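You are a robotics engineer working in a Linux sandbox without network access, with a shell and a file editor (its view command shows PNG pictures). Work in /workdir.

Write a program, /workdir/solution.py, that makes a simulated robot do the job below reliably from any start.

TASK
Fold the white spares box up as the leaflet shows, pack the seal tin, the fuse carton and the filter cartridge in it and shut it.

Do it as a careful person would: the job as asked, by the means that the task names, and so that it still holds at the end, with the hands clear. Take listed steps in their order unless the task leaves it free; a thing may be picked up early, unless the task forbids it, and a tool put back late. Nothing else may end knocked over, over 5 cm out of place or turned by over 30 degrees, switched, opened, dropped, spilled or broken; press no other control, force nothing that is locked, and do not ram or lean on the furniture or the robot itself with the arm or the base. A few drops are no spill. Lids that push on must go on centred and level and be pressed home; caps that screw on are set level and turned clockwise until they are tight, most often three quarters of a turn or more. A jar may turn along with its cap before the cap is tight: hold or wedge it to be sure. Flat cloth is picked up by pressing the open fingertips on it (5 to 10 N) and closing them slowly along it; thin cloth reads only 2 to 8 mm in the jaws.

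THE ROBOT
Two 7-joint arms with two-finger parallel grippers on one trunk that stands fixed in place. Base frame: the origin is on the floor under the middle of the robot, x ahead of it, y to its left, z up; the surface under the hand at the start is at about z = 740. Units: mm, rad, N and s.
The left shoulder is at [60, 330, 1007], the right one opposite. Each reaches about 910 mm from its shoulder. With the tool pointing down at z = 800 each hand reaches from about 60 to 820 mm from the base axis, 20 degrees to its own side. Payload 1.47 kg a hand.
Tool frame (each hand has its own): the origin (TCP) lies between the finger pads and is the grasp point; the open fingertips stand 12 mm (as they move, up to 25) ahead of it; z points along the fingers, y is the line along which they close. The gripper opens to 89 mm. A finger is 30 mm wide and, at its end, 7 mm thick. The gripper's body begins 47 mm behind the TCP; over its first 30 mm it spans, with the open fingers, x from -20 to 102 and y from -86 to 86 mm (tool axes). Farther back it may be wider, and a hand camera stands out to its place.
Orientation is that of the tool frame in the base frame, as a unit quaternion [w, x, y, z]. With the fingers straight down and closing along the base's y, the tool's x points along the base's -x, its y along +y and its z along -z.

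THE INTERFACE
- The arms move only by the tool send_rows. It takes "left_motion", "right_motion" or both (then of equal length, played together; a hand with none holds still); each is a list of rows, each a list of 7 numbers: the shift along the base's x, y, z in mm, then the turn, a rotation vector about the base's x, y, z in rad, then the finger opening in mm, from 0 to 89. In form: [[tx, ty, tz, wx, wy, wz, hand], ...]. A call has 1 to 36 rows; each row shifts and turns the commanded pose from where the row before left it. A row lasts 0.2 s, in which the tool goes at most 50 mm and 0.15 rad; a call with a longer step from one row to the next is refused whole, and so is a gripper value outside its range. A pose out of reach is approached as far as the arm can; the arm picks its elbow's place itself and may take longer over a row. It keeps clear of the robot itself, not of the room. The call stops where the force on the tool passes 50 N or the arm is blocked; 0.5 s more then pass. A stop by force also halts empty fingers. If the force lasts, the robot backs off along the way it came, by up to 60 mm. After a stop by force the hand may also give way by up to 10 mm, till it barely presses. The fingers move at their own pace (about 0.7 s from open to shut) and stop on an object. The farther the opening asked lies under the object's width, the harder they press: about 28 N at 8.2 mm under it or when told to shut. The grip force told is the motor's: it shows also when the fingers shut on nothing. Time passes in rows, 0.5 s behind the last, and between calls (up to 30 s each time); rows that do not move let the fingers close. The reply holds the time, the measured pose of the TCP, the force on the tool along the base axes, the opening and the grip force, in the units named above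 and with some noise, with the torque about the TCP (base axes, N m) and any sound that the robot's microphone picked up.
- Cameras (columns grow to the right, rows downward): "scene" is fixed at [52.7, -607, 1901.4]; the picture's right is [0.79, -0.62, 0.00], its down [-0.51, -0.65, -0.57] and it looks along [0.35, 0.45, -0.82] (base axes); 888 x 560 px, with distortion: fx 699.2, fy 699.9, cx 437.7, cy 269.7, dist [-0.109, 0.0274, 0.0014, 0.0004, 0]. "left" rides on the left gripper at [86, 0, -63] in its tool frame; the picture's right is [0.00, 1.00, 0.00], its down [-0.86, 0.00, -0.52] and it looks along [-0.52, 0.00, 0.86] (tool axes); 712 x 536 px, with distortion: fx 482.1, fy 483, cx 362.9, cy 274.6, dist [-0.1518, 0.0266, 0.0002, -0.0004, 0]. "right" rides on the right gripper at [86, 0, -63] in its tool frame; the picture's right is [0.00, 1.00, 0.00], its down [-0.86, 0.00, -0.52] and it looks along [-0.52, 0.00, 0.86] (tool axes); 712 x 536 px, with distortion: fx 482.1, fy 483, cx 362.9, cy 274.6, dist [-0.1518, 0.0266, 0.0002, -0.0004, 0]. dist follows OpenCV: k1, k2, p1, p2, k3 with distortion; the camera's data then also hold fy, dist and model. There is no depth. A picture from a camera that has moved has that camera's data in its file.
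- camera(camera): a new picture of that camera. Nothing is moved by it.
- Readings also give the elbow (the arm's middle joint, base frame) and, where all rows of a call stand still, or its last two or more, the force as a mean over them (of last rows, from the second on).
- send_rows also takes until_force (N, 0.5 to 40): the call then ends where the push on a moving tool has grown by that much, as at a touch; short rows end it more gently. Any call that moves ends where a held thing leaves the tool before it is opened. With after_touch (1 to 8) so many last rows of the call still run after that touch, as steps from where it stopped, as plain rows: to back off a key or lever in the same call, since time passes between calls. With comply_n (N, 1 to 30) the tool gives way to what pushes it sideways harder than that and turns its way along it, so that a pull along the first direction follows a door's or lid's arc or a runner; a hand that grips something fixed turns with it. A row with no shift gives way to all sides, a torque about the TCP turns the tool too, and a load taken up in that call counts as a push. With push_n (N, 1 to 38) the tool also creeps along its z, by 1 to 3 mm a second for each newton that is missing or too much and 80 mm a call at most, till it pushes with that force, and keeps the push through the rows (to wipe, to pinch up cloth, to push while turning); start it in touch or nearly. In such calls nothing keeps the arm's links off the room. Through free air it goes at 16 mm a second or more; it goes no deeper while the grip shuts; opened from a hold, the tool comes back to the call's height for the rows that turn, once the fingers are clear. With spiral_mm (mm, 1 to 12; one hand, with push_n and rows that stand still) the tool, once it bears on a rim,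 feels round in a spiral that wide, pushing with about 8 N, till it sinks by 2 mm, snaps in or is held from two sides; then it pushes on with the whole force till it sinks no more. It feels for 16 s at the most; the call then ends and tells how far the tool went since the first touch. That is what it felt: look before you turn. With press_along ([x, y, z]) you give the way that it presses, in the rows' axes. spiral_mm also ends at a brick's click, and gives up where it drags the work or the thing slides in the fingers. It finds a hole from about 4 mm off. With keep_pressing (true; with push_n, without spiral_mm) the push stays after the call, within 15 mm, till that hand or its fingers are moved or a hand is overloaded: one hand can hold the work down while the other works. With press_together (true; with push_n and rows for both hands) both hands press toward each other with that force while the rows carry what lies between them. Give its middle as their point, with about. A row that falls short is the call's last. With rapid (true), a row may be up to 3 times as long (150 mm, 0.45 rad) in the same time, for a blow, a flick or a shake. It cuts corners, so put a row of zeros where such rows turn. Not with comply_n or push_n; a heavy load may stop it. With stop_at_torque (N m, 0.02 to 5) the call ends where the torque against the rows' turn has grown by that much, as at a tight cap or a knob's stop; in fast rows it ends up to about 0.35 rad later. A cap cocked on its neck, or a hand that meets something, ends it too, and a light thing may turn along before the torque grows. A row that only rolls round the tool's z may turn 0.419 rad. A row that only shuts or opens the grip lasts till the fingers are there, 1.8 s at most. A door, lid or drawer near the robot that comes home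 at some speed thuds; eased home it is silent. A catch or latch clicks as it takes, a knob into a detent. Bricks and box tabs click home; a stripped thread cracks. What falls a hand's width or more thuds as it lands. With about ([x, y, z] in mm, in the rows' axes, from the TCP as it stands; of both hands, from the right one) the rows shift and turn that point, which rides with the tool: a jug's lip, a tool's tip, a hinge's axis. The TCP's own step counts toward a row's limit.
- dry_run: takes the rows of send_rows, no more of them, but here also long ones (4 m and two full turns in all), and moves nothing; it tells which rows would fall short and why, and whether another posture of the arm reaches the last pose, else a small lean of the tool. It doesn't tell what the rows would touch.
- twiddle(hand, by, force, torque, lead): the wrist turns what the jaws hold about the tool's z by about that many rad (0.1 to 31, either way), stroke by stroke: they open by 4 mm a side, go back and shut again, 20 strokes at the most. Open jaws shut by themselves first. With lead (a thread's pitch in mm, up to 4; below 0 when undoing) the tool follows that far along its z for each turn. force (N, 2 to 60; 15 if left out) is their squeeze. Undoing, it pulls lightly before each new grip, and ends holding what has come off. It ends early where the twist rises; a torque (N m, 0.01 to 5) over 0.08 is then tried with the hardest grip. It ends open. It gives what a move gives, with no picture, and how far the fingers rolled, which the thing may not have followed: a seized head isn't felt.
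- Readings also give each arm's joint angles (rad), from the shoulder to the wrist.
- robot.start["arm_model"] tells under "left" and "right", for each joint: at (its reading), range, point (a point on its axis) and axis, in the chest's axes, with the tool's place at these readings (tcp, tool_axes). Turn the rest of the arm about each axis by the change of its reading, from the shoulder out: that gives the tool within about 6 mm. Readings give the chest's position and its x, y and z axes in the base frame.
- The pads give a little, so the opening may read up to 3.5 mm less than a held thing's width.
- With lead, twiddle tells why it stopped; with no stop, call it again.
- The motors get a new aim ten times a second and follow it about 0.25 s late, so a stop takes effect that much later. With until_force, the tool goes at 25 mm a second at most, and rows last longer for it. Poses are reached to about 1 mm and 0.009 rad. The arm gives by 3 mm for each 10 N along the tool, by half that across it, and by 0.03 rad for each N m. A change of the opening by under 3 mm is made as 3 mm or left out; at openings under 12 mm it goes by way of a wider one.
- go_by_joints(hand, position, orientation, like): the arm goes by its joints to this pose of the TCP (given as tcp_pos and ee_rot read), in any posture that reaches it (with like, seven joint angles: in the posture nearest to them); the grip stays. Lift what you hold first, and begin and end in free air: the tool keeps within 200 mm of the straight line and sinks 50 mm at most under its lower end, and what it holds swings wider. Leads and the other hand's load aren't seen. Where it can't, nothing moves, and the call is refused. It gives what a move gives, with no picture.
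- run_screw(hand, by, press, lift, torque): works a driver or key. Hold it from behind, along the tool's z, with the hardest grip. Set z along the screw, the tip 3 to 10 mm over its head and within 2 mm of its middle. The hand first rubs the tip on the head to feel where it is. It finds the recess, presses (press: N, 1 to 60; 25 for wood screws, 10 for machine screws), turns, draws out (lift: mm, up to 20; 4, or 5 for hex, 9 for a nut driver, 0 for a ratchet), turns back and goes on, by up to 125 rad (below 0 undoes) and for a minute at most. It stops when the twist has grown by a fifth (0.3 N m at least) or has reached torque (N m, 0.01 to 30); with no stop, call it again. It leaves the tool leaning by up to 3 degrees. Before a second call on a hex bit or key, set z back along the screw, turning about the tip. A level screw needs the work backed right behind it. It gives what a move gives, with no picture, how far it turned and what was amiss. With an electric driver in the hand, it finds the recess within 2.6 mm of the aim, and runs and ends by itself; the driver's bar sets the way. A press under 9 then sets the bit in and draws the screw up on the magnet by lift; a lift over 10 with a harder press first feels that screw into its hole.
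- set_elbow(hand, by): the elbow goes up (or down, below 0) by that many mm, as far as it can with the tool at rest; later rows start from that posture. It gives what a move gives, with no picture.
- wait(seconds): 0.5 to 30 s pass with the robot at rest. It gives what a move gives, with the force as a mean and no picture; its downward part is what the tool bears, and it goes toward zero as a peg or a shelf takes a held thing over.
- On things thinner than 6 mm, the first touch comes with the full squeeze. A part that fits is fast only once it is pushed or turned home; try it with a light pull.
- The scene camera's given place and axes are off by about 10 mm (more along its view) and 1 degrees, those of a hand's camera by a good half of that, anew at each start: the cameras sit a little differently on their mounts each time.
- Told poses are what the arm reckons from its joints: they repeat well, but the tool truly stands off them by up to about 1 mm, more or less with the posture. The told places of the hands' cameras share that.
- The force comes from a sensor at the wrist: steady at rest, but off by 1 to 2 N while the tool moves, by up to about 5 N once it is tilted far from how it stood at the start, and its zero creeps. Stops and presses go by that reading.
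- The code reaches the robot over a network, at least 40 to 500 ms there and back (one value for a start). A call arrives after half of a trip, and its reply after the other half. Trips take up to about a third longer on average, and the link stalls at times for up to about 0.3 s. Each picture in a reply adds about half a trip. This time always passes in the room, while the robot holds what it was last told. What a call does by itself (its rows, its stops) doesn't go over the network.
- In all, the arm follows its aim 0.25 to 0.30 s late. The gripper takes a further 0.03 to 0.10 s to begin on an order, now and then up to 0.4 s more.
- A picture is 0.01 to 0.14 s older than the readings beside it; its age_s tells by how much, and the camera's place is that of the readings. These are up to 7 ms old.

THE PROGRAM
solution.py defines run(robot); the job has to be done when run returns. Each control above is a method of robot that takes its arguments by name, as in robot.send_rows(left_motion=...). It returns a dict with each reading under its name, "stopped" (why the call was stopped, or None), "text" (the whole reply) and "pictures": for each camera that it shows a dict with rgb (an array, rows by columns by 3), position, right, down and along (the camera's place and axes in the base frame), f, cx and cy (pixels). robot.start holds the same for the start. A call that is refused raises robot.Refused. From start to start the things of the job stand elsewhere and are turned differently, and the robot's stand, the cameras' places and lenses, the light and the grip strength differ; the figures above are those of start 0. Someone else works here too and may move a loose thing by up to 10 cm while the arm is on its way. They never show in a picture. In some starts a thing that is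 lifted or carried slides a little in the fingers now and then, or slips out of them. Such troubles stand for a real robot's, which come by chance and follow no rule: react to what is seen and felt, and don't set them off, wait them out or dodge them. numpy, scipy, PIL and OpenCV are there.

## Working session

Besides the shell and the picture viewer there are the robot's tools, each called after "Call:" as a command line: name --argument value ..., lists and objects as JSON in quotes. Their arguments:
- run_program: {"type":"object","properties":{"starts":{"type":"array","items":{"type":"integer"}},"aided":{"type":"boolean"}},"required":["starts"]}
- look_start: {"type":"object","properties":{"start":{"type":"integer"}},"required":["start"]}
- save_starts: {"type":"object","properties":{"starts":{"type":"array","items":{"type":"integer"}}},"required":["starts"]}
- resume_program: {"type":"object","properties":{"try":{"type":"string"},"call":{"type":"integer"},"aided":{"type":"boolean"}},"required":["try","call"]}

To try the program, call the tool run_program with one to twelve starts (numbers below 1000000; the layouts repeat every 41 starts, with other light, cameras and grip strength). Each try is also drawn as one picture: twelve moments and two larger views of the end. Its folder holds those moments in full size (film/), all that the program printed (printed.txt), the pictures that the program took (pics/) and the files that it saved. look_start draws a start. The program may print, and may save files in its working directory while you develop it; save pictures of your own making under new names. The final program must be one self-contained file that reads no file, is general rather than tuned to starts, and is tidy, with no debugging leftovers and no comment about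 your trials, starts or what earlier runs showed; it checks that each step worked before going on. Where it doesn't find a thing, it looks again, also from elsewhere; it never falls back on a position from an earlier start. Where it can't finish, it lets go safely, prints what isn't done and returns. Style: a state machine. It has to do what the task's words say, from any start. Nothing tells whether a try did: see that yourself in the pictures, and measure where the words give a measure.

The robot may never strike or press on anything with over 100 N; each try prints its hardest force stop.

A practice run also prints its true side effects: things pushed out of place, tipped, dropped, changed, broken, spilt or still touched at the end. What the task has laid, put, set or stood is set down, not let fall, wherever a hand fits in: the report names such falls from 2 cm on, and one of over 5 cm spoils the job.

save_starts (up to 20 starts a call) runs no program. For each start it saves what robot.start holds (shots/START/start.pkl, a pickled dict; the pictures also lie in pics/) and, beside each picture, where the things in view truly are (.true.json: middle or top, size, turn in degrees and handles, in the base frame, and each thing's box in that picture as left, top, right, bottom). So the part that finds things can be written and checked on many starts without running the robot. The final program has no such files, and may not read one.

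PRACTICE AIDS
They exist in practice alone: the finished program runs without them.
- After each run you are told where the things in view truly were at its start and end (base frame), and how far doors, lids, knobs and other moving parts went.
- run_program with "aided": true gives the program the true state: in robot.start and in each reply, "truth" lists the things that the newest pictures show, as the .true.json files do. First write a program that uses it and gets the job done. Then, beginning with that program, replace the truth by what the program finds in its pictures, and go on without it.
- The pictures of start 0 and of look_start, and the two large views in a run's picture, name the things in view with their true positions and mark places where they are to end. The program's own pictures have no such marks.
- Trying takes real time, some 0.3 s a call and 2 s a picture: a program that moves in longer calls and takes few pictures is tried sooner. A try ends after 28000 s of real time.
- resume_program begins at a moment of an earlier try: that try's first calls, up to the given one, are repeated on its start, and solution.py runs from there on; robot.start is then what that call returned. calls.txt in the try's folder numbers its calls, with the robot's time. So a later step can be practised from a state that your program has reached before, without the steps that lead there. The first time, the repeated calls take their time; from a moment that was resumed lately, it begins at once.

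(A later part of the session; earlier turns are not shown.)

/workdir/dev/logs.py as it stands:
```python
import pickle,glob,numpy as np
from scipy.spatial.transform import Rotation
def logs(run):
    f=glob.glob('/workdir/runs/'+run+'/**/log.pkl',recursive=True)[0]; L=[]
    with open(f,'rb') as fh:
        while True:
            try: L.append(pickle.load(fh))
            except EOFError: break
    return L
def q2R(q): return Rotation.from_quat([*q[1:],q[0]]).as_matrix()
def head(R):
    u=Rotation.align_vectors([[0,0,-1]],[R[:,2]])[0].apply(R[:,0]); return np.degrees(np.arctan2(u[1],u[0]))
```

```bash
cd /workdir; cat src/b_see.py src/c_room.py
```

```text
# ---------------------------------------------------------------- the box and the spares

CARD, RIM = 3.0, 51.5                   # thickness of the card, height of the walls

# One half of the box's outline, part by part: its height, and its corners as (a, l).
HALF_OUTLINE = {
    'front': (CARD, [(-171.5, 0), (-171.5, 26), (-174.5, 28), (-174.5, 60), (-171.5, 62), (-171.5, 75), (-124.5, 78)]),
    'sides': (CARD, [(-121.6, 84), (-121.6, 119), (-103, 129), (-65, 129), (-63, 131), (63, 131), (65, 129),
                     (101.5, 129), (120.4, 119), (120.4, 84)]),
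    'lid': (CARD, [(124, 84), (132, 94.5), (143, 103.7), (155, 111.2), (169, 118.5), (214.5, 118.5), (230.7, 77),
                   (235, 75), (240, 71), (279.6, 59.7), (279.6, 0)]),
    'rim': (RIM, [(-68.5, 0), (-68.5, 76), (-63, 79.5), (55, 79.5)]),
}
FLAT = ('front', 'sides', 'lid')


def outline(parts, pitch=5):
    """Points along the outline of these parts, and the outward normals there."""
    points, normals = [], []
    for height, corners in map(HALF_OUTLINE.get, parts):
        corners = [vec(a, l, height) for a, l in corners]
        for p, q in zip(corners, corners[1:]):
            length, way = np.linalg.norm(q - p), unit(q - p)
            for s in np.arange(4, length - 3.9, pitch):
                for mirror in (vec(1, 1, 1), vec(1, -1, 1)):
                    points.append((p + way * s) * mirror)
                    normals.append(np.cross(Z, way) * mirror)
    return np.array(points), np.array(normals)


def patch(a0, a1, l0, l1, z=0, pitch=15):
    """Points that cover a level rectangle, its border included."""
    a, l = (np.linspace(u, v, int(np.ceil(abs(v - u) / pitch)) + 1) for u, v in ((a0, a1), (l0, l1)))
    return np.array([(u, v, z) for u in a for v in l])


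def circle(radius, z=0, count=36):
    return np.array([(radius * cos(t), radius * sin(t), z) for t in np.arange(count) * 360 / count])


def disc(radius):
    return np.vstack([circle(radius), circle(radius * 0.7, count=24), circle(radius * 0.4, count=12)])


# width: across the grip; body: points of its footprint; face: the corners of its coloured part;
# colour: a test of (log red/green, log blue/green); spot: its place in the box.
Spare = namedtuple('Spare', 'width round body face colour spot')
SPARES = {
    'seal tin': Spare(50, True, disc(25), circle(22.5, 20), lambda r, b: b - r > 0.3, (-14, 33)),
    'fuse carton': Spare(56, False, patch(-28, 28, -18, 18, pitch=5),
                         np.vstack([patch(-28, 28, -18, 18, z, 60) for z in (0, 20)]),
                         lambda r, b: (b < -0.45) & (abs(r - 0.1) < 0.17), (34, 0)),
    'filter cartridge': Spare(44, True, disc(22), circle(22, 20), lambda r, b: (r < -0.25) & (b < -0.05), (-14, -36)),
}


# ---------------------------------------------------------------- seeing

WOOD = vec(0.085, 0, -0.185)            # tint of the table top
CAMERA, CAMERA_TILT = vec(86, 0, -63), 31


def tint(rgb):
    """Log of each colour against the green, which light and shade leave alone."""
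    level = np.log(rgb + 20)
    return level - level[..., 1:2]


def warmth(rgb):
    """About 0 on the white card and 1 on the wood."""
    t = tint(rgb)
    return (t[..., 0] - t[..., 2]) / (WOOD[0] - WOOD[2])


def wooden(rgb):
    return (abs(warmth(rgb) - 1.1) < 0.55) & (abs(tint(rgb)[..., 0] - WOOD[0]) < 0.08) & (rgb[..., 1] > 55)


def looking(eye, target, heading=0):
    """The pose that has the hand's camera at `eye`, looking at `target`."""
    R = axes(target - eye, turn(Z, heading) @ X) @ turn(Y, CAMERA_TILT)
    return Pose(eye - R @ CAMERA, R, 89)


def looking_down(x, y, height, heading=0, tilt=0):
    """The same, for a camera over (x, y) that looks down and by `tilt` back under its hand."""
    eye = vec(x, y, TABLE + height)
    return looking(eye, eye + leaning(turn(Z, heading) @ X, tilt), heading)


def grid(middle, half, pitch):
    """A square of level points; rows run along x and columns along y."""
    steps = np.arange(-half, half + 1e-6, pitch)
    return middle + X * steps[:, None, None] + Y * steps[None, :, None]


class Lens:
    """What has been learnt about a hand's camera: how it sits on its mount, and its colour cast."""

    def __init__(self):
        self.fix, self.gain = np.zeros(6), None


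class View:
    """A picture of a hand's camera. The first one of a lens has to show mostly table."""

    def __init__(self, picture, lens):
        self.lens = lens
        self.focal, self.centre = vec(picture['f'], picture['fy']), vec(picture['cx'], picture['cy'])
        self.dist = vec(*picture['dist'])
        self.told = vec(*picture['position']), axes(picture['along'], vec(*picture['right']))
        rgb = np.asarray(picture['rgb'], np.float32)
        if lens.gain is None:
            upper = cv2.blur(rgb, (5, 5))[:len(rgb) * 2 // 3].reshape(-1, 3)
            warm = warmth(upper)
            low, high = np.percentile(warm, [60, 85])
            lens.gain = np.exp(WOOD - np.median(tint(upper[(warm >= low) & (warm <= high)]), axis=0))
        self.rgb = np.maximum((rgb + 20) * lens.gain - 20, 0).astype(np.float32)

    def camera(self, fix=None):
        fix = self.lens.fix if fix is None else fix
        p, R = self.told
        return p + R @ fix[:3], R @ Rotation.from_rotvec(fix[3:]).as_matrix()

    def sights(self, points):
        """The ways to these points, in the camera's axes."""
        p, R = self.camera()
        local = (points - p) @ R
        return local / np.maximum(local[..., 2:], 1e-3)

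    def colours(self, points):
        """The colours in which these points show; not a number where the picture ends."""
        x, y, _ = np.moveaxis(np.clip(self.sights(points), -2, 2), -1, 0)
        k1, k2, p1, p2, k3 = self.dist
        r2 = x * x + y * y
        radial = 1 + r2 * (k1 + r2 * (k2 + r2 * k3))
        u = self.focal[0] * (x * radial + 2 * p1 * x * y + p2 * (r2 + 2 * x * x)) + self.centre[0]
        v = self.focal[1] * (y * radial + 2 * p2 * x * y + p1 * (r2 + 2 * y * y)) + self.centre[1]
        u[r2 > 1.7] = -9
        u, v = (w.reshape(len(w), -1).astype(np.float32) for w in (u, v))
        return cv2.remap(self.rgb, u, v, cv2.INTER_LINEAR, borderValue=(np.nan,) * 3).reshape(points.shape)

    def edges(self, box, points, normals, reach):
        """Which points of an outline have an edge from card to wood within `reach`, and the sights to it."""
        steps = np.arange(-reach - 3, reach + 3.1, 0.5)
        across = normals[:, None, None] * steps[:, None, None]
        along = np.cross(Z, normals)[:, None, None] * np.arange(-2, 3)[:, None]
        rgb = self.colours(box.world(points[:, None, None] + across + along)).mean(axis=2)
        warm, blue = warmth(rgb), rgb[..., 2]
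        drop = np.nan_to_num(-gaussian_filter1d(blue, 1.5, axis=1, order=1, truncate=2.7)[:, 6:-6])
        card = (warm[:, :-12] < 0.4) & (blue[:, :-12] > 0.4 * np.median(self.rgb[::8, ::8, 2]))
        best = np.argmax(drop * (card & (warm[:, 12:] > 0.55)), axis=1)
        facing = np.sum((box.local(self.camera()[0]) - points) * normals, axis=1) > 0
        found = np.flatnonzero((best > 0) & (best < drop.shape[1] - 1) & ~(facing & (points[:, 2] > CARD)))
        before, peak, after = (drop[found, best[found] + i] for i in (-1, 0, 1))
        between = np.clip((before - after) / (2 * (before - 2 * peak + after) - 1e-9), -1, 1)
        offset = steps[6:][best[found]] + 0.5 * between
        return found, self.sights(box.world(points[found] + normals[found] * offset[:, None]))

    def spares(self, spare, middle, half, floor=0):
        """All patches near `middle` that have this spare's colour and shape, as (misfit, place)."""
        pitch = 1 if half < 200 else 2
        level = grid(vec(*middle[:2], TABLE + floor + 20), half, pitch)
        red, _, blue = np.moveaxis(tint(self.colours(level)), -1, 0)
        mask = spare.colour(red, blue).astype(np.uint8)
        for operation, size in ((cv2.MORPH_CLOSE, 3), (cv2.MORPH_OPEN, 3)):
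            mask = cv2.morphologyEx(mask, operation, np.ones((size, size), np.uint8))
        eye, ways = self.camera()[0], circle(1)
        for contour in cv2.findContours(mask, cv2.RETR_EXTERNAL, cv2.CHAIN_APPROX_SIMPLE)[0]:
            if not 700 < cv2.contourArea(cv2.convexHull(contour)) * pitch ** 2 < 4500:
                continue
            rim = level[contour[:, 0, 1], contour[:, 0, 0]]
            extent, centre = (rim @ ways.T).max(axis=0) + pitch / 2, rim.mean(axis=0)
            for deg in [0] if spare.round else range(0, 180, 2):
                rays = Place(*centre[:2], deg).world(spare.face) + Z * floor - eye
                gap = extent - ((eye + rays * (centre[2] - eye[2]) / rays[:, 2:]) @ ways.T).max(axis=0)
                shift = 2 * gap @ ways / len(ways)
                yield np.sqrt(np.mean((gap - ways @ shift) ** 2)), Place(*(centre + shift)[:2], deg)


def bare(views, points):
    """The share of these points behind which some view shows the table."""
    return np.mean(np.any([wooden(view.colours(points)) for view in views], axis=0))


def coloured(views, spare, points):
    """The largest share of these points that a view shows in this spare's colour."""
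    return max(np.mean(spare.colour(*tint(view.colours(points))[:, ::2].T)) for view in views)


def shifted(view, parts, box):
    """Whether the table shows, from above and clear of the side walls, where these parts are thought to lie."""
    points, normals = outline(parts)
    inside = points - normals * 7
    rays = box.local(view.camera()[0]) - inside
    a, l, _ = abs(inside + rays * RIM / rays[:, 2:]).T
    clear = (rays[:, 2] > np.linalg.norm(rays, axis=1) * cos(55)) & ((a > 135) | (l < 65))
    return np.sum(wooden(view.colours(box.world(inside))) & clear) > 7


def match_box(views, parts, middle, half, turns):
    """The place where card inside the outline and wood outside it fit best, to some 5 mm."""
    pitch, margin = 4, 300
    points, normals = outline(parts)
    level = grid(middle + Z * points[0, 2], half + margin, pitch)
    wood = sum(np.nan_to_num(warmth(view.colours(level)).clip(0, 1) - 0.5) for view in views).astype(np.float32)
    best = -np.inf, None
    for deg in turns:
        stamp = np.zeros((2 * margin // pitch + 1,) * 2, np.float32)
        for depth in (-12, -8, -4, 4, 8, 12):
            cells = np.rint(((points + normals * depth) @ turn(Z, deg).T + margin) / pitch).astype(int)
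            np.add.at(stamp, (cells[:, 0], cells[:, 1]), np.sign(depth))
        _, score, _, (col, row) = cv2.minMaxLoc(cv2.matchTemplate(wood, stamp, cv2.TM_CCORR))
        if score > best[0]:
            best = score, Place(middle[0] - half + row * pitch, middle[1] - half + col * pitch, wrap(deg))
    return best[1]


def fit_box(views, parts, box, reaches=(10, 5, 3), lenses=()):
    """Fits the place, and the mounts of `lenses`, to the edges of these parts."""
    points, normals = outline(parts)

    def misfits(x):
        fixes = {lens: x[3 + 6 * i:9 + 6 * i] for i, lens in enumerate(lenses)}
        gaps = []
        for view, (found, sights) in zip(views, edges):
            p, R = view.camera(fixes.get(view.lens))
            rays = sights @ R.T
            hits = p + rays * (TABLE + points[found, 2:] - p[2]) / rays[:, 2:]
            gaps.append(np.sum((Place(*x[:3]).local(hits) - points[found]) * normals[found], axis=1))
        return np.concatenate(gaps)

    x = np.concatenate([[*box.o[:2], box.deg], *(lens.fix for lens in lenses)])
    prior = np.concatenate([x[:3], np.zeros(len(x) - 3)])
    spread = np.concatenate([[30, 30, 10], *([3, 3, 5, 0.007, 0.007, 0.007] for _ in lenses)])
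    for reach in reaches:
        edges = [view.edges(Place(*x[:3]), points, normals, reach) for view in views]
        x = least_squares(lambda x: np.concatenate([misfits(x), (x - prior) / spread]), x, x_scale=spread,
                          loss='soft_l1', f_scale=0.7).x
        for i, lens in enumerate(lenses):
            lens.fix = x[3 + 6 * i:9 + 6 * i]
    return Place(x[0], x[1], wrap(x[2]))


def showing(views, part, box):
    """The share of a part's outline that has an edge in some view."""
    points, normals = outline([part])
    return len({i for view in views for i in view.edges(box, points, normals, 3)[0]}) / len(points)


# ---------------------------------------------------------------- room on the table

# What the box and the fingers take up at the table's level, and what the hands take up above it.
BLANK = outline(FLAT, 14)[0]
TRAY = np.vstack([outline(['lid'], 14)[0], outline(['rim'], 14)[0]])
LID_ROOM = [patch(120, 225, -120, 120), patch(225, 280, -72, 72)]
FOLD_LOW = np.vstack([patch(-195, -120, -80, 80), patch(-135, 135, -142, 142), patch(-25, 25, -160, 160), *LID_ROOM])
FOLD_HIGH = patch(-200, 220, -240, 240, pitch=25)
SHUT_LOW = np.vstack([patch(-90, 120, -90, 90), patch(165, 215, -148, 148), patch(280, 305, -25, 25), *LID_ROOM])
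SHUT_HIGH = np.vstack([patch(-250, 300, -190, 190, pitch=25), patch(300, 400, -110, 110, pitch=25)])
PIVOT = vec(52, 0, 0)                   # the middle of the blank


def spread(points, places):
    """Where the points of a thing lie for each (x, y, deg) of an array of places."""
    x, y, deg = np.moveaxis(np.asarray(places, float)[..., None], -2, 0)
    a, l = points[:, 0], points[:, 1]
    return np.stack([x + a * cos(deg) - l * sin(deg), y + a * sin(deg) + l * cos(deg)], axis=-1)


def numbers(place):
    return vec(*place.o[:2], place.deg)


def gap(points, others):
    """The least distance, seen from above, between two sets of points."""
    return cKDTree(others[:, :2]).query(points[..., :2])[0].min(axis=-1)


def in_way(points, spares, margin=8):
    """For each spare, whether it lies among the points."""
    return np.array([np.linalg.norm(points - place.o[:2], axis=-1).min(axis=-1)
                     < np.linalg.norm(SPARES[name].body, axis=1).max() + margin for name, place in spares.items()])


class Room:
    """A map of the table top, which tells how far it is to the things that have to be left alone."""

    PITCH = 4

    def __init__(self, views, box):
        self.level = grid(vec(560, 0, TABLE), 720, self.PITCH)
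        self.open = np.any([wooden(view.colours(self.level)) for view in views], axis=0)
        self.edge = self.level[np.argmax(self.open.sum(axis=1) * self.PITCH > 250), 0, 0]
        half = [vec(a, l, 0) for part in FLAT for a, l in HALF_OUTLINE[part][1]]
        corners = self.cells(box.world(np.vstack([half, half[::-1] * vec(1, -1, 1)])))
        blank = cv2.fillPoly(np.zeros(self.open.shape, np.uint8), [corners[:, ::-1].astype(np.int32)], 1)
        self.open |= cv2.dilate(blank, np.ones((3, 3), np.uint8)) > 0
        self.to_any = self.to_tall = None

    def cells(self, points):
        return np.rint((points[..., :2] - self.level[0, 0, :2]) / self.PITCH).astype(int).clip(0, len(self.level) - 1)

    def read(self, chart, points):
        cells = self.cells(points)
        return chart[cells[..., 0], cells[..., 1]]

    def on_table(self, place):
        return np.mean(self.read(self.open, place.world(circle(45)))) > 0.4

    def measure(self, spares):
        """Sorts what else stands on the table: small things are taken to be low, all others to be tall."""
        ahead = self.level[..., 0]
        free = self.open | ((ahead > 185) & (ahead < self.edge + 12))
        for place in spares.values():
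            free |= np.linalg.norm(self.level - place.o, axis=-1) < 42
        _, labels, stats, _ = cv2.connectedComponentsWithStats((~free).astype(np.uint8))
        area = stats[labels, cv2.CC_STAT_AREA] * self.PITCH ** 2 * ~free
        self.to_any, self.to_tall = (
            self.PITCH * (distance_transform_edt(area <= least) - distance_transform_edt(area > least))
            for least in (500, 3500))

    def crowding(self, low, high=None, margin=14):
        """A cost that grows as low points come near anything, and high points near tall things."""
        cost = beyond(margin, self.read(self.to_any, low).min(axis=-1)) ** 2
        return cost if high is None else cost + beyond(0, self.read(self.to_tall, high).min(axis=-1)) ** 2 / 25

    def _choose(self, box, ideal, inset, low, high, poses, spares, slack):
        """The best place near `ideal` for a piece of work; the present one, if it is not much worse."""
        places = np.array([numbers(box), *((x, y, ideal[2]) for x in self.edge + np.arange(90, 260, 10)
                                           for y in range(-200, 300, 10))])
        taken = spread(low, places)
        cost = self.crowding(taken, spread(high, places)) + 6 * in_way(taken, spares).sum(axis=0)
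        cost += np.sum((wrap(places - ideal)[:, 2:] / 3) ** 2, axis=1)
        cost += np.sum(((places - ideal)[:, :2] / (25, 60)) ** 2, axis=1)
        cost += beyond(self.edge + inset, places[:, 0]) ** 2 / 4
        for hand, pose in poses(Place(0, 0, ideal[2])):
            cost += beyond(stretch(hand, moved(pose, places * (1, 1, 0))), 600) ** 2 / 40
        return box if cost[0] < cost.min() + slack else Place(*places[np.argmin(cost)])

    def place_to_fold(self, box, spares):
        ideal = vec(max(self.edge + 170, 440), np.clip(box.o[1], 40, 140), 0)
        return self._choose(box, ideal, 145, FOLD_LOW, FOLD_HIGH, fold_poses, spares, 12)

    def place_to_shut(self, box):
        return self._choose(box, vec(455, 20, 90), 130, SHUT_LOW, SHUT_HIGH, shut_poses, {}, 6)

    def way(self, start, goal, shape, spares):
        """Places that lead a shape to the goal: straight there, or by way of a spot where it turns."""
        first, last = (vec(*place.world(PIVOT)[:2], place.deg) for place in (start, goal))
        last[2] = first[2] + wrap(last[2] - first[2])
        ends = [last] if abs(last[2] - first[2]) < 120 else [last, last - Z * 360 * np.sign(last[2] - first[2])]
        spots = patch(self.edge + 100, self.edge + 280, last[1] - 180, last[1] + 120, pitch=20)[:, :2]
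        corners = np.array([np.linspace(first, last, 4)] + [[first, (*spot, first[2]), (*spot, end[2]), end]
                                                            for end in ends for spot in spots])
        legs = [np.linspace(corners[:, i], corners[:, i + 1], count + 1, axis=1)[:, 1:]
                for i, count in enumerate((10, 30, 10))]
        ways = np.concatenate([corners[:, :1], *legs], axis=1)
        length = np.linalg.norm(np.diff(ways, axis=1) * (1, 1, 2), axis=-1).sum(axis=1)
        ways[..., :2] = spread(-PIVOT[None], ways)[..., 0, :]
        taken = spread(shape, ways)
        cost = (self.crowding(taken) + beyond(self.edge + 85, ways[..., 0]) ** 2).mean(axis=1) * 5 + length / 25
        cost += 6 * in_way(taken.reshape(len(ways), -1, 2), spares).sum(axis=0)
        return [Place(*place) for place in ways[np.argmin(cost)]]

    def spot_aside(self, hand, name, spares, needed):
        """The nearest place for a spare where it is out of the way and easy to take again."""
        spots = patch(self.edge + 50, self.edge + 380, -600, 600, pitch=10)[:, None, :2]
        others = np.array([place.o for other, place in spares.items() if other != name])
        cost = self.crowding(spots, margin=90) + beyond(60, gap(spots, needed)) ** 2 + beyond(95, gap(spots, others)) ** 2
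        cost += beyond(np.linalg.norm(spots[:, 0] - SHOULDER[hand][:2], axis=1), 620) ** 2
        cost += np.linalg.norm(spots[:, 0] - spares[name].o[:2], axis=1) / 10
        return vec(*spots[np.argmin(cost), 0], TABLE)
```

```bash
cd /workdir; cat src/e_lid.py src/dbg.py; cat dev/res.py; cat dev/mk.sh; cat dev/sum.sh; cat dev/rv.py
```

```text
# ---------------------------------------------------------------- the lid
# The tray stands with its lid to the robot's left. The right hand holds it, the left one works the lid.

def wing(box, side):
    return Flap(box.at(191, side * 75), box.L * side, 43.5, box.A)


def tuck(box):
    return Flap(box.at(237, 0), box.A, 42, -box.L)


def over_lid(box):
    """Where the right hand holds while the wings and the tuck are creased."""
    return over_hold(box.at(135, 0), -box.A, 30, -box.A, 56)


def crease_tuck(arms, box):
    """Creases the tuck only so far that it clears the table and still glides into the box."""
    lift_flap(arms, 'left', tuck(box))
    fold_over(arms, 'left', tuck(box), 100)
    arms.go('left', tuck(box).pad(30, 45, 15, 45), tuck(box).pad(32, 70, 15, 45), step=14)


def on_front_wall(box, z, g, l=0):
    return tip_at(box.at(-62.5, l, z), axes(-Z, -box.L), g)


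def pinch_front(arms, box, l=0):
    arms.go('right', on_front_wall(box, 31, 32, l=l), step=12)
    arms.go('right', on_front_wall(box, 31, 0, l=l), rest=3)
    if not 6 < arms.width('right') < 14:
        raise Trouble('the front wall is not between the fingers')


def unpinch(arms):
    arms.shift('right', 0 * Z, 32, rest=1)
    arms.shift('right', Z * 40, step=20)


def on_wing(box, t, g, back=0):
    """The hand round the near wing, when lid and back wall have swung up together by t degrees."""
    swing = turn(-box.L, t)
    R = swing @ axes(leaning(box.A, 45), box.A)
    point = box.at(66.5, 0, MID) + swing @ (box.A * 108 + box.L * 75 + Z * 21)
    return tip_at(point - R[:, 2] * back, R, 3)._replace(g=g)


def swing_lid(arms, box):
    """Creases the foot of the back wall, so that the lid comes to rest off the table."""
    arms.go('left', on_wing(box, 0, 30), step=12)
    arms.go('left', on_wing(box, 0, 0), rest=3)
    if not 1.5 < arms.width('left') < 6:
        raise Trouble('the wing is not between the fingers')
    arms.go('left', *(on_wing(box, t, 0) for t in (10, 20, 30, 40, 50, 58, 64, 55, 45, 35, 27)), step=12, swing=0.1)
    arms.go('left', on_wing(box, 27, 30), rest=1)
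    arms.go('left', on_wing(box, 27, 30, 60), step=15)


def stick(box, a, z, lean, g=0):
    """The leading edge of the left hand's finger that faces the front wall, at this place."""
    R = axes(leaning(box.A, lean), -box.L)
    return tip_at(box.at(a, 0, z) + R[:, 1] * np.sign(R[:, 1] @ box.A) * 7, R, g, -box.A)


def behind_lid(box, wall, t, r, lean, g=0):
    """That fingertip on the outside of the lid, r from its crease, with back wall and lid raised to these angles."""
    a = 66.5 + 51 * cos(wall) + r * cos(t) + MID * sin(t)
    z = MID + 51 * sin(wall) + r * sin(t) - MID * cos(t)
    if t + lean < 90:
        under = 119.5 - r
        a, z = a + under * (cos(t) - sin(lean)), z + under * (sin(t) - cos(lean))
    return stick(box, a, z, lean, g)


def astride_lid(box, t, g=70):
    """One finger on the lid, the other one backing the back wall."""
    return behind_lid(box, 90, t, np.interp(t, [147, 155], [56, 62.3]) / sin(t - 90), 35, g)


def thumb(box, a, z, lean):
    """The right hand's fingers at the front, with the inner edge of their tips at this place."""
    R = axes(leaning(-box.A, lean), -box.A)
    return tip_at(box.at(a, 0, z) + R[:, 0] * 15, R, 40)


def bring_lid_over(arms, box):
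    """Pushes the lid up, gets under the back wall and stands it up, then tips the lid over the tray."""
    arms.travel({'right': thumb(box, -58, 78, 25), 'left': stick(box, 268, 70, 45)}, over=190)
    hold(arms, 'right', 22)
    rise = [(20, 24, 102), (25, 35, 100), (30, 45, 102), (38, 60, 104), (46, 75, 105), (53, 88, 106)]
    arms.go('left', stick(box, 240, 48, 45), *(behind_lid(box, *p, 45) for p in rise), step=15)
    arms.go('left', *(stick(box, a, z, 48) for a, z in [(120, 115), (126, 60), (124, 16)]), step=15)
    arms.go('left', *(stick(box, 68 + 40 * cos(t), 40 * sin(t), 48) for t in (24, 35, 50, 65, 80, 91)), step=7)
    tip = [(90, 2, 45), (94, 20, 45), (102, 40, 45), (117, 52, 42), (132, 62, 38), (147, 69, 35)]
    arms.go('left', *(behind_lid(box, 90, *p) for p in tip), step=8)
    arms.go('left', *(astride_lid(box, 147, g) for g in (0, 25, 50, 70)), step=4)


def tuck_in(arms, box):
    """Bends the tuck back and lowers the lid, until the tuck's edge is behind the front wall."""
    arms.release('right', aside=-box.A * 14)
    arms.go('right', thumb(box, -112, 78, 25), thumb(box, -112, 115, 12), step=15)
    arms.go('left', astride_lid(box, 150), astride_lid(box, 155), step=8)
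    bend = [(-76, 115), (-66.5, 95), (-62, 88), (-55, 83), (-47, 80)]
    arms.go('right', *(thumb(box, *p, 12) for p in bend), step=8)
    arms.follow({'left': [astride_lid(box, t) for t in (159, 163, 167)],
                 'right': [thumb(box, *p, 12) for p in [(-47, 72), (-48, 65), (-50, 60)]]}, step=4)
    arms.go('right', thumb(box, -62, 62, 12), thumb(box, -80, 70, 12), thumb(box, -80, 100, 12), step=10)


def press_lid(arms, box):
    """Takes the lid nearly down, and presses it flush with the front wall."""
    arms.go('left', astride_lid(box, 172), astride_lid(box, 175), step=4)
    arms.go('right', thumb(box, -42, 100, 0), thumb(box, -42, 72, 0), step=15)
    arms.lower('right', 24, 14, force=12, step=3)
    arms.shift('left', Z * 30 + box.A * 30, step=8)
    arms.shift('right', Z * 10, step=3)
    arms.follow({hand: [moved(arms.aim[hand], Z * 130 + Y * 40 * OUTWARD[hand])] for hand in HANDS}, step=25)


def shut_poses(box):
    """The poses in shutting that take the longest reach."""
    yield 'right', over_lid(box)
    yield 'right', on_front_wall(box, 70, 32, l=-55)
    yield 'right', thumb(box, -42, 100, 0)
    yield 'left', wing(box, -1).above()
    yield 'left', astride_lid(box, 167)


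# ---------------------------------------------------------------- carrying and dragging

def over_spare(point, heading, width, z, g=None):
    """The hand upright, so that its tips stand z over the point once they have shut to this width."""
    return tip_at(point + Z * z, axes(-Z, turn(Z, heading) @ X), width)._replace(g=width - 9 if g is None else g)


def finger_room(name, place, heading, others):
    """How far the open fingers round a spare stay from the points of other things."""
    inner = SPARES[name].width / 2 + 6
    fingers = np.vstack([patch(-15, 15, side * inner, side * (inner + 11), pitch=5) for side in (1, -1)])
    return gap(Place(*place.o[:2], heading).world(fingers), others)


def on_blank(hand, place, middle, z):
    """Shut fingers over the blank at `place`, set so that they stand well when it is at `middle`."""
    point = middle.o + Y * 108 * OUTWARD[hand]
    reach = (point - SHOULDER[hand]) * (1, 1, 0)
    R = axes(leaning(-unit(reach), np.interp(np.linalg.norm(reach), [540, 700], [0, 20])), reach)
    return tip_at(place.world(middle.local(point)) + Z * z, place.R @ middle.R.T @ R, 0)


def slide_blank(arms, way):
    """Presses both hands on the blank and leads it through these places."""
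    middle = Place(*np.mean([numbers(way[0]), numbers(way[-1])], axis=0))
    for hand in HANDS:
        hold(arms, hand, 10)
    offset = {h: arms.aim[h].p - on_blank(h, way[0], middle, 0).p for h in HANDS}
    arms.follow({h: [moved(on_blank(h, place, middle, 0), offset[h]) for place in way[1:]] for h in HANDS},
                step=14, swing=0.08)
    arms.release(*HANDS)


# ---- development aids
import pickle, sys, traceback
_print=print
def print(*a):
    with open('dbg.txt','a') as fh: _print(*a,file=fh)
    if str(a[0]).startswith(('Not done','The box is')): _print(*a)
_calls=[0]; _prev=[]; TRUTH={}
def spy(robot):
    class S:
        start=robot.start; Refused=robot.Refused
        def __getattr__(s,n):
            f=getattr(robot,n)
            def g(**kw):
                r=f(**kw); _calls[0]+=1
                st=[fr.name for fr in traceback.extract_stack()[:-1] if fr.filename.endswith('solution.py') and fr.name not in('run','send','follow','go','w','<lambda>','<listcomp>','note')]
                d={k:v for k,v in r.items() if k not in('pictures','text')}; d['stack']=st; d['box']=numbers(JOB.box) if JOB.box else None
                with open('log.pkl','ab') as fh: pickle.dump((_calls[0],n,kw,d),fh)
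                for t in r.get('truth',[]): TRUTH[t['name']]=t
                if r.get('heard'): print('   heard #%d'%_calls[0],r['heard'],st[-2:])
                why=r.get('stopped')
                if why and 'as much as was asked' not in why and 'left the tool' not in why: print('   STOP #%d'%_calls[0],why[:90],st[-3:])
                return r
            return g
    return S()
def ang(T):
    s=['%s=%.0f'%(''.join(w[0] for w in n.split()[3:]).upper() if len(n.split())>4 else n.split()[3],t['now']) for n,t in sorted(T.items()) if 'now' in t and abs(t['now'])>=1 and n.startswith('white')]
    b=T.get('white spares box')
    if b: s+=['@%.0f,%.0f,%.0f'%(*b['centre'][:2],wrap(b['yaw']+90))]+(['TILT%s'%b['tilt']] if b['tilt'] else [])
    return s
def _wrap(name):
    f=getattr(Job,name)
    def w(self):
        try: nxt=f(self)
        except Trouble: nxt='!'; raise
        finally:
            a=ang(TRUTH); e=''
            b=TRUTH.get('white spares box')
            if b and self.box and name.startswith(('inspect','survey')): e='err %.0f,%.0f,%.1f'%(*(self.box.o[:2]-b['centre'][:2]),wrap(self.box.deg-b['yaw']-90))
            print('%s #%d t%.0f %s'%(name,_calls[0],self.arms.read['time_s'],e),' '.join(x for x in a if x not in _prev)); _prev[:]=a
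            with open('state_%03d.pkl'%_calls[0],'wb') as fh: pickle.dump(dict(lens={h:(l.fix,l.gain) for h,l in self.lenses.items()},box=self.box and numbers(self.box),spares={n:numbers(p) for n,p in self.spares.items()},undone=self.undone,heard=self.arms.heard),fh)
            if name=='survey' and self.room:
                with open('room.pkl','wb') as fh: pickle.dump((np.packbits(self.room.open),self.room.edge,{n:numbers(p) for n,p in self.spares.items()}),fh)
        return nxt
    setattr(Job,name,w)
for _n in Job.STATES: _wrap(_n)
def run(robot):
    global JOB
    JOB=Job(spy(robot)); JOB.run()
# dev/res.py RUN CALL STATE [python lines run on job] : builds a solution.py that resumes RUN after CALL in STATE
import sys,base64,zlib,os,subprocess
exec(open('/workdir/dev/rv.py').read())
run,n,st=sys.argv[1],int(sys.argv[2]),sys.argv[3]
S=state(run,n); f='/workdir/runs/%s/room.pkl'%run
if os.path.exists(f): R=pickle.load(open(f,'rb'))
else:
    s0=state(run,13); r=Room(views(run,*[c[0] for c in cams(run) if c[0]<=13]),Place(*s0['box'])); R=(np.packbits(r.open),r.edge,s0['spares'])
def plain(x):
    if isinstance(x,dict): return {k:plain(v) for k,v in x.items()}
    if isinstance(x,(list,tuple)): return [plain(v) for v in x]
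    if isinstance(x,np.ndarray): return x.tolist()
    if isinstance(x,np.generic): return x.item()
    return x
blob=base64.b64encode(zlib.compress(bytes(R[0]))).decode()
open('/workdir/tmp/resume.py','w').write('''
import base64,zlib
def run(robot):
    global JOB
    job=JOB=Job(spy(robot)); S=%r; R=%r
    for h,(fix,gain) in S['lens'].items(): job.lenses[h].fix,job.lenses[h].gain=vec(*fix),vec(*gain)
    job.box=Place(*S['box']); job.spares={n:Place(*p) for n,p in S['spares'].items()}; job.undone=S['undone']
    job.arms.heard=S.get('heard','click' if 'folding the box' not in job.undone else '')
    r=job.room=Room.__new__(Room); r.level=grid(vec(560,0,TABLE),720,4); r.edge=R[0]
    r.open=np.unpackbits(np.frombuffer(zlib.decompress(base64.b64decode(%r)),np.uint8))[:361*361].reshape(361,361)>0
    r.measure({n:Place(*p) for n,p in R[1].items()})
    with open('room.pkl','wb') as fh: pickle.dump((np.packbits(r.open),r.edge,R[1]),fh)
    %s
    job.run(%r)
'''%(plain(S),plain(R[1:]),blob,'; '.join(sys.argv[4:]) or 'pass',st))
subprocess.run(['/workdir/dev/mk.sh','tmp/resume.py',*os.environ.get('X','').split()])
#!/bin/bash
# dev/mk.sh [clean | extra files]
cd /workdir
if [ "$1" = clean ]; then cat src/[a-f]_*.py > solution.py; else cat src/[a-f]_*.py src/dbg.py "$@" > solution.py; fi
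python -m py_compile solution.py
#!/bin/bash
# dev/sum.sh RUNNUMBER [maxlines]
for d in /workdir/runs/$1_*; do echo "== $(basename $d)"; grep -v '^plan' $d/dbg.txt | cut -c1-${3:-170} | head -${2:-40}; done
# helpers to replay a run's pictures
import sys,pickle; sys.path.insert(0,'/workdir/dev')
from data import *
exec(''.join(open(f).read() for f in sorted(glob.glob('/workdir/src/[a-f]_*.py'))))
def state(run,n):
    fs=sorted(glob.glob('/workdir/runs/%s/state_*.pkl'%run)); f=[f for f in fs if int(f[-7:-4])<=n] or fs[:1]
    return pickle.load(open(f[-1],'rb'))
def lenses(run,n=999):
    L={h:Lens() for h in HANDS}
    for h,(fix,gain) in state(run,n)['lens'].items(): L[h].fix,L[h].gain=fix,gain
    return L
def views(run,*ns):
    L=lenses(run); out=[]
    for n in ns:
        fs=[f for f in sorted(glob.glob('/workdir/runs/%s/pics/*.png'%run),key=lambda f:int(f.split('/')[-1].split('_')[0])) if '/000_' not in f]
        f=fs[[c[0] for c in cams(run)].index(n)]
        out.append(View(load(f),L[f.split('_')[-1][:-4]]))
    return out
from functools import lru_cache
@lru_cache
def cams(run):
    return [(n,kw['camera'],r['stack'],r['box']) for n,name,kw,r in logs(run) if name=='camera']
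def px(v,P):
    x,y,_=np.moveaxis(v.sights(P),-1,0); k1,k2,p1,p2,k3=v.dist; r2=x*x+y*y; rad=1+r2*(k1+r2*k2)
    return np.stack([v.focal[0]*x*rad+v.centre[0],v.focal[1]*y*rad+v.centre[1]],-1)[r2<1.7]
def draw(v,*sets):
    im=v.rgb.clip(0,255).astype(np.uint8).copy()
    for P,c in sets:
        for q in px(v,P): cv2.circle(im,(int(round(q[0])),int(round(q[1]))),2,c,-1)
    return im
def save(ims,cols=2,scale=1.0,f='/workdir/tmp/a.png'):
    ims=list(ims); ims+=[ims[0]*0]*(-len(ims)%cols)
    W=np.vstack([np.hstack(ims[i:i+cols]) for i in range(0,len(ims),cols)])
    cv2.imwrite(f,cv2.resize(W,None,fx=scale,fy=scale,interpolation=cv2.INTER_AREA)[...,::-1])
```

```bash
cd /workdir; cat dev/flaps.py; cat dev/log.py; python dev/flaps.py 063_start1 063_start9 063_start5 063_start2 063_start0 | cut -c1-220
```

```text
# dev/flaps.py RUN... : pad heights and forces in lift_flap / crease_front
import sys; sys.path.insert(0,'/workdir/dev')
from logs import *
import glob
for pat in sys.argv[1:]:
  for d in sorted(glob.glob('/workdir/runs/%s*'%pat)):
    run=d.split('/')[-1]; print('==',run); line=''; T={}
    for n,name,kw,r in logs(run):
        st=r['stack']
        for t in r.get('truth',[]): T[t['name']]=t
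        if name!='send_rows' or not ('lift_flap' in st or (len(st)>1 and 'crease_front' in st and 'fold_over' not in st)):
            if line: print(line); line=''
            continue
        h='left' if 'left_motion' in kw else 'right'
        Q=q2R(r[h+'_ee_rot']); w=r[h+'_width']; mid=r[h+'_tcp_pos']+Q[:,2]*np.interp(w,[0,10,30,50,70,89],[24.6,25,24.9,22.8,19,12.1])
        if not line:
            out=-Q[:,2]*(1,1,0); out/=np.linalg.norm(out); f0=np.array(r[h+'_wrist_force']); p0=None
            line='%d %s %s %4.0f:'%(n,h[0],st[0][:8],np.degrees(np.arctan2(out[1],out[0])))
        pad=mid+Q[:,1]*np.sign(Q[:,1]@out)*w/2
        if p0 is None: p0=pad
        f=np.array(r[h+'_wrist_force'])-f0
        line+=' %s[%.1f z%.1f f%.0f,%.0f]'%(st[-1][0],(pad-p0)@out,pad[2]-740,f@out,f[2])
# dev/log.py RUN a b : the calls a..b of a run
import sys; sys.path.insert(0,'/workdir/dev')
from logs import *
def wrap(d): return (d+180)%360-180
def ang(T):
    s=['%s=%.0f'%(''.join(w[0] for w in n.split()[3:]).upper() if len(n.split())>4 else n.split()[3],t['now']) for n,t in sorted(T.items()) if 'now' in t and abs(t['now'])>=1 and n.startswith('white')]
    b=T.get('white spares box')
    if b: s+=['@%.0f,%.0f,%.0f'%(*b['centre'][:2],wrap(b['yaw']+90))]+(['TILT%s'%b['tilt']] if b['tilt'] else [])
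    s+=['%s@%.0f,%.0f,%.0f'%(n.split()[1][:4],*t['centre'][:2],t['centre'][2]-740) for n,t in T.items() if n in('seal tin','fuse carton','filter cartridge')]
    return s
if __name__=='__main__':
  T={}; prev=[]; a,b=int(sys.argv[2]),int(sys.argv[3])
  for n,name,kw,r in logs(sys.argv[1]):
    for t in r.get('truth',[]): T[t['name']]=t
    now=ang(T)
    if a<=n<=b and name!='camera':
        bx=r['box']; R=Rotation.from_euler('z',bx[2] if bx is not None else 0,degrees=True).as_matrix(); o=np.array([*bx[:2],740]) if bx is not None else 0
        s='%d t%.0f %s'%(n,r['time_s'],'.'.join(r['stack'][-2:]))
        for h in('left','right'):
            if h+'_motion' in kw or kw.get('hand')==h:
                w=r[h+'_width']; tip=r[h+'_tcp_pos']+q2R(r[h+'_ee_rot'])[:,2]*np.interp(w,[0,10,30,50,70,89],[24.6,25,24.9,22.8,19,12.1])
                s+=' |%s %s f=%s w%.1f'%(h[0],','.join('%.0f'%v for v in (tip-o)@R),','.join('%.0f'%v for v in np.array(r[h+'_wrist_force'])@R),w)
        print(s,'STOP' if r.get('stopped') else '',r.get('heard',''),'|',' '.join(w for w in now if w not in prev))
    if name!='camera' or not a<=n<=b: prev=now
== 063_start1
37 r raise_si  -90: l[0.0 z4.1 f0,0] l[0.7 z0.3 f-0,0] l[-7.0 z0.1 f8,5] s[-7.0 z0.0 f9,6] r[-20.4 z32.7 f12,7]
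55 l raise_si   87: l[0.0 z3.8 f0,0] l[-1.5 z0.7 f0,1] l[-6.6 z0.6 f10,2] r[-21.6 z36.1 f11,6]
116 r raise_fr  178: l[0.0 z4.0 f0,0] l[-0.7 z-1.4 f-0,-0] l[-2.2 z-1.6 f11,5] s[-2.3 z-1.6 f10,5] s[-2.2 z-1.6 f9,5] r[-27.6 z36.9 f-0,0]
124 r raise_fr  179: c[0.0 z5.3 f0,0] c[0.9 z2.1 f1,6] s[-4.1 z2.6 f4,7] s[-6.9 z2.6 f4,7] s[-10.1 z2.5 f4,7] s[-13.0 z2.4 f4,6] s[-17.1 z2.3 f4,6]
146 r raise_fr  178: l[0.0 z3.2 f0,0] l[0.2 z-0.7 f0,-0] l[-1.0 z-0.4 f12,5] s[-1.0 z-0.5 f10,5] s[-0.9 z-0.4 f9,4] r[-27.5 z38.3 f-0,1]
154 r raise_fr  178: c[0.0 z6.4 f0,0] c[-0.0 z2.8 f0,4] s[-6.1 z2.5 f3,5] s[-10.2 z2.8 f3,5] s[-14.0 z2.3 f4,5] s[-16.4 z2.5 f4,5] s[-21.5 z2.6 f3,4]
177 r raise_fr  178: l[0.0 z3.6 f0,0] l[1.5 z-0.2 f1,-0] l[1.2 z-0.4 f14,4] s[1.4 z-0.4 f12,5] s[1.5 z-0.4 f9,4] s[1.5 z-0.4 f8,3] r[-24.9 z41.7 f0,0]
186 r raise_fr  174: c[0.0 z6.0 f0,0] c[0.1 z2.7 f-0,4] s[-6.5 z2.5 f2,4] s[-10.4 z2.6 f2,5] s[-15.8 z2.6 f2,5] s[-19.5 z2.6 f2,5] s[-23.4 z2.7 f3,5]
== 063_start9
59 r raise_si  -87: l[0.0 z4.4 f0,0] l[0.3 z0.9 f0,0] l[-6.3 z0.6 f9,4] s[-6.4 z0.7 f10,5] r[-19.9 z34.1 f13,6]
76 l raise_si   97: l[0.0 z4.1 f0,0] l[-0.1 z0.2 f-0,0] l[-7.8 z0.1 f8,5] s[-7.7 z0.1 f10,5] r[-21.9 z33.7 f12,6]
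143 r raise_fr -178: l[0.0 z4.8 f0,0] l[-0.3 z-0.9 f0,0] l[-6.7 z-1.2 f8,5] r[-7.3 z7.2 f1,0] r[-23.7 z36.7 f11,6]
150 r raise_fr -178: c[0.0 z7.9 f0,0] c[-0.2 z1.1 f-0,-0] s[-9.8 z0.6 f-0,-1] s[-10.0 z0.5 f1,-1] s[-9.8 z0.6 f3,-0] r[-30.9 z37.6 f-1,-3]
158 r raise_fr -177: c[0.0 z100.3 f0,0]
289 l crease -180: l[0.0 z3.9 f0,0] l[0.6 z0.3 f0,0] l[1.3 z-0.5 f21,16] s[1.3 z-0.7 f15,13] s[1.5 z-0.6 f11,9] r[-21.9 z33.9 f-0,-0]
300 l crease    1: l[0.0 z3.8 f0,0] l[0.5 z1.0 f0,1] l[-6.4 z2.2 f10,-0] r[-20.7 z32.4 f8,3]
309 l crease   89: l[0.0 z3.2 f0,0] l[-0.4 z0.9 f-0,0] l[-4.7 z0.8 f12,6] s[-4.9 z0.8 f10,5] r[-18.8 z30.6 f10,6]
329 l crease -176: l[0.0 z4.0 f0,0] l[0.2 z0.3 f-0,-0] l[0.6 z-0.7 f20,16] s[0.4 z-0.9 f15,13] s[0.7 z-0.7 f10,9] r[-22.3 z33.6 f-0,-0]
350 l crease -178: l[0.0 z3.7 f0,0] l[-0.5 z0.4 f-0,0] l[0.5 z-1.1 f21,14] s[0.3 z-1.0 f13,9] s[0.4 z-1.0 f13,11] s[0.8 z-1.1 f10,8] r[-21.4 z34.9 f-0,-0]
== 063_start5
53 r raise_si  -95: l[0.0 z3.1 f0,0] l[0.5 z0.5 f0,0] l[-6.6 z0.1 f9,5] s[-6.8 z0.0 f9,6] r[-20.5 z33.4 f13,6]
71 l raise_si   86: l[0.0 z4.6 f0,0] l[-0.4 z0.3 f-0,-0] l[-6.1 z0.3 f12,4] s[-6.1 z0.3 f11,4] r[-21.2 z35.7 f11,7]
133 r raise_fr  176: l[0.0 z3.8 f0,0] l[0.2 z-1.2 f0,0] l[-7.6 z-1.4 f6,4] s[-7.6 z-1.4 f7,5] r[-8.3 z6.4 f2,-0] r[-22.9 z35.3 f10,5]
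141 r raise_fr -180: c[0.0 z6.2 f0,0] c[0.2 z0.4 f1,3] s[-8.2 z0.3 f2,4] s[-11.5 z0.4 f2,2] s[-11.5 z0.4 f5,3] s[-11.5 z0.3 f6,4] r[-29.3 z33.4 f4,1]
150 r raise_fr  179: c[0.0 z101.6 f0,0]
236 l crease -178: l[0.0 z3.8 f0,0] l[0.0 z0.7 f0,0] l[-9.4 z0.3 f10,15] r[-26.7 z28.6 f-0,0]
245 l crease   -1: l[0.0 z3.3 f0,0] l[0.0 z0.7 f-0,1] l[-5.7 z2.0 f9,0] r[-20.4 z31.2 f6,3]
254 l crease   90: l[0.0 z4.7 f0,0] l[-0.1 z0.4 f-1,0] l[-5.3 z0.3 f11,3] r[-17.9 z29.1 f12,7]
272 l crease  179: l[0.0 z3.3 f0,0] l[0.6 z0.5 f1,-0] l[-9.2 z0.4 f10,12] r[-27.1 z28.7 f0,-1]
292 l crease -174: l[0.0 z3.2 f0,0] l[0.3 z0.7 f1,0] l[-8.5 z0.4 f10,11] r[-20.4 z27.2 f11,4]
== 063_start2
54 r raise_si  -96: l[0.0 z4.5 f0,0] l[0.2 z0.8 f0,0] l[-7.3 z0.7 f8,5] s[-7.3 z0.5 f10,7] r[-21.5 z32.5 f11,5]
71 l raise_si   89: l[0.0 z4.4 f0,0] l[-0.4 z0.9 f0,0] l[-5.1 z0.5 f13,2] s[-5.2 z0.6 f10,3] r[-21.4 z37.1 f11,6]
133 r raise_fr  177: l[0.0 z3.6 f0,0] l[0.0 z0.7 f0,0] l[-6.2 z0.7 f7,4] r[-21.2 z37.3 f10,5]
139 r raise_fr  176: c[0.0 z5.4 f0,0] c[0.9 z2.3 f1,2] s[-8.1 z2.6 f1,1] s[-10.5 z1.7 f3,2] s[-10.4 z1.6 f5,2] s[-10.4 z1.3 f6,3] r[-26.6 z36.5 f7,3]
148 r raise_fr  178: c[0.0 z100.6 f0,0]
236 l crease  177: l[0.0 z4.9 f0,0] l[-0.2 z0.9 f0,-0] l[-7.7 z0.4 f11,12] r[-20.4 z27.5 f12,5]
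245 l crease    3: l[0.0 z2.4 f0,0] l[-0.2 z1.0 f-0,-0] l[-4.8 z4.0 f11,-0] r[-20.0 z33.2 f7,3]
254 l crease   89: l[0.0 z3.0 f0,0] l[0.6 z1.0 f0,-0] l[-4.2 z0.7 f12,2] s[-4.2 z0.7 f11,2] r[-17.6 z31.5 f11,6]
== 063_start0
21 r raise_si  -86: l[0.0 z4.2 f0,0] l[-0.8 z0.5 f0,0] l[-7.9 z0.4 f8,4] s[-7.7 z0.4 f10,6] r[-20.8 z32.8 f12,5]
38 l raise_si   96: l[0.0 z4.1 f0,0] l[0.5 z0.6 f-0,1] l[-5.3 z0.4 f12,3] s[-5.3 z0.5 f11,3] s[-5.3 z0.6 f9,3] r[-21.1 z36.8 f11,6]
100 r raise_fr -173: l[0.0 z3.9 f0,0] l[-0.3 z0.7 f-0,1] l[-5.5 z0.5 f8,5] r[-21.1 z37.5 f11,7]
106 r raise_fr -175: c[0.0 z5.6 f0,0] c[0.5 z2.0 f1,2] s[-8.2 z1.8 f2,3] s[-8.5 z1.3 f5,3] s[-8.7 z1.3 f6,4] s[-8.8 z1.1 f8,4] r[-27.7 z37.3 f5,2]
115 r raise_fr -174: c[0.0 z100.6 f0,0]
```

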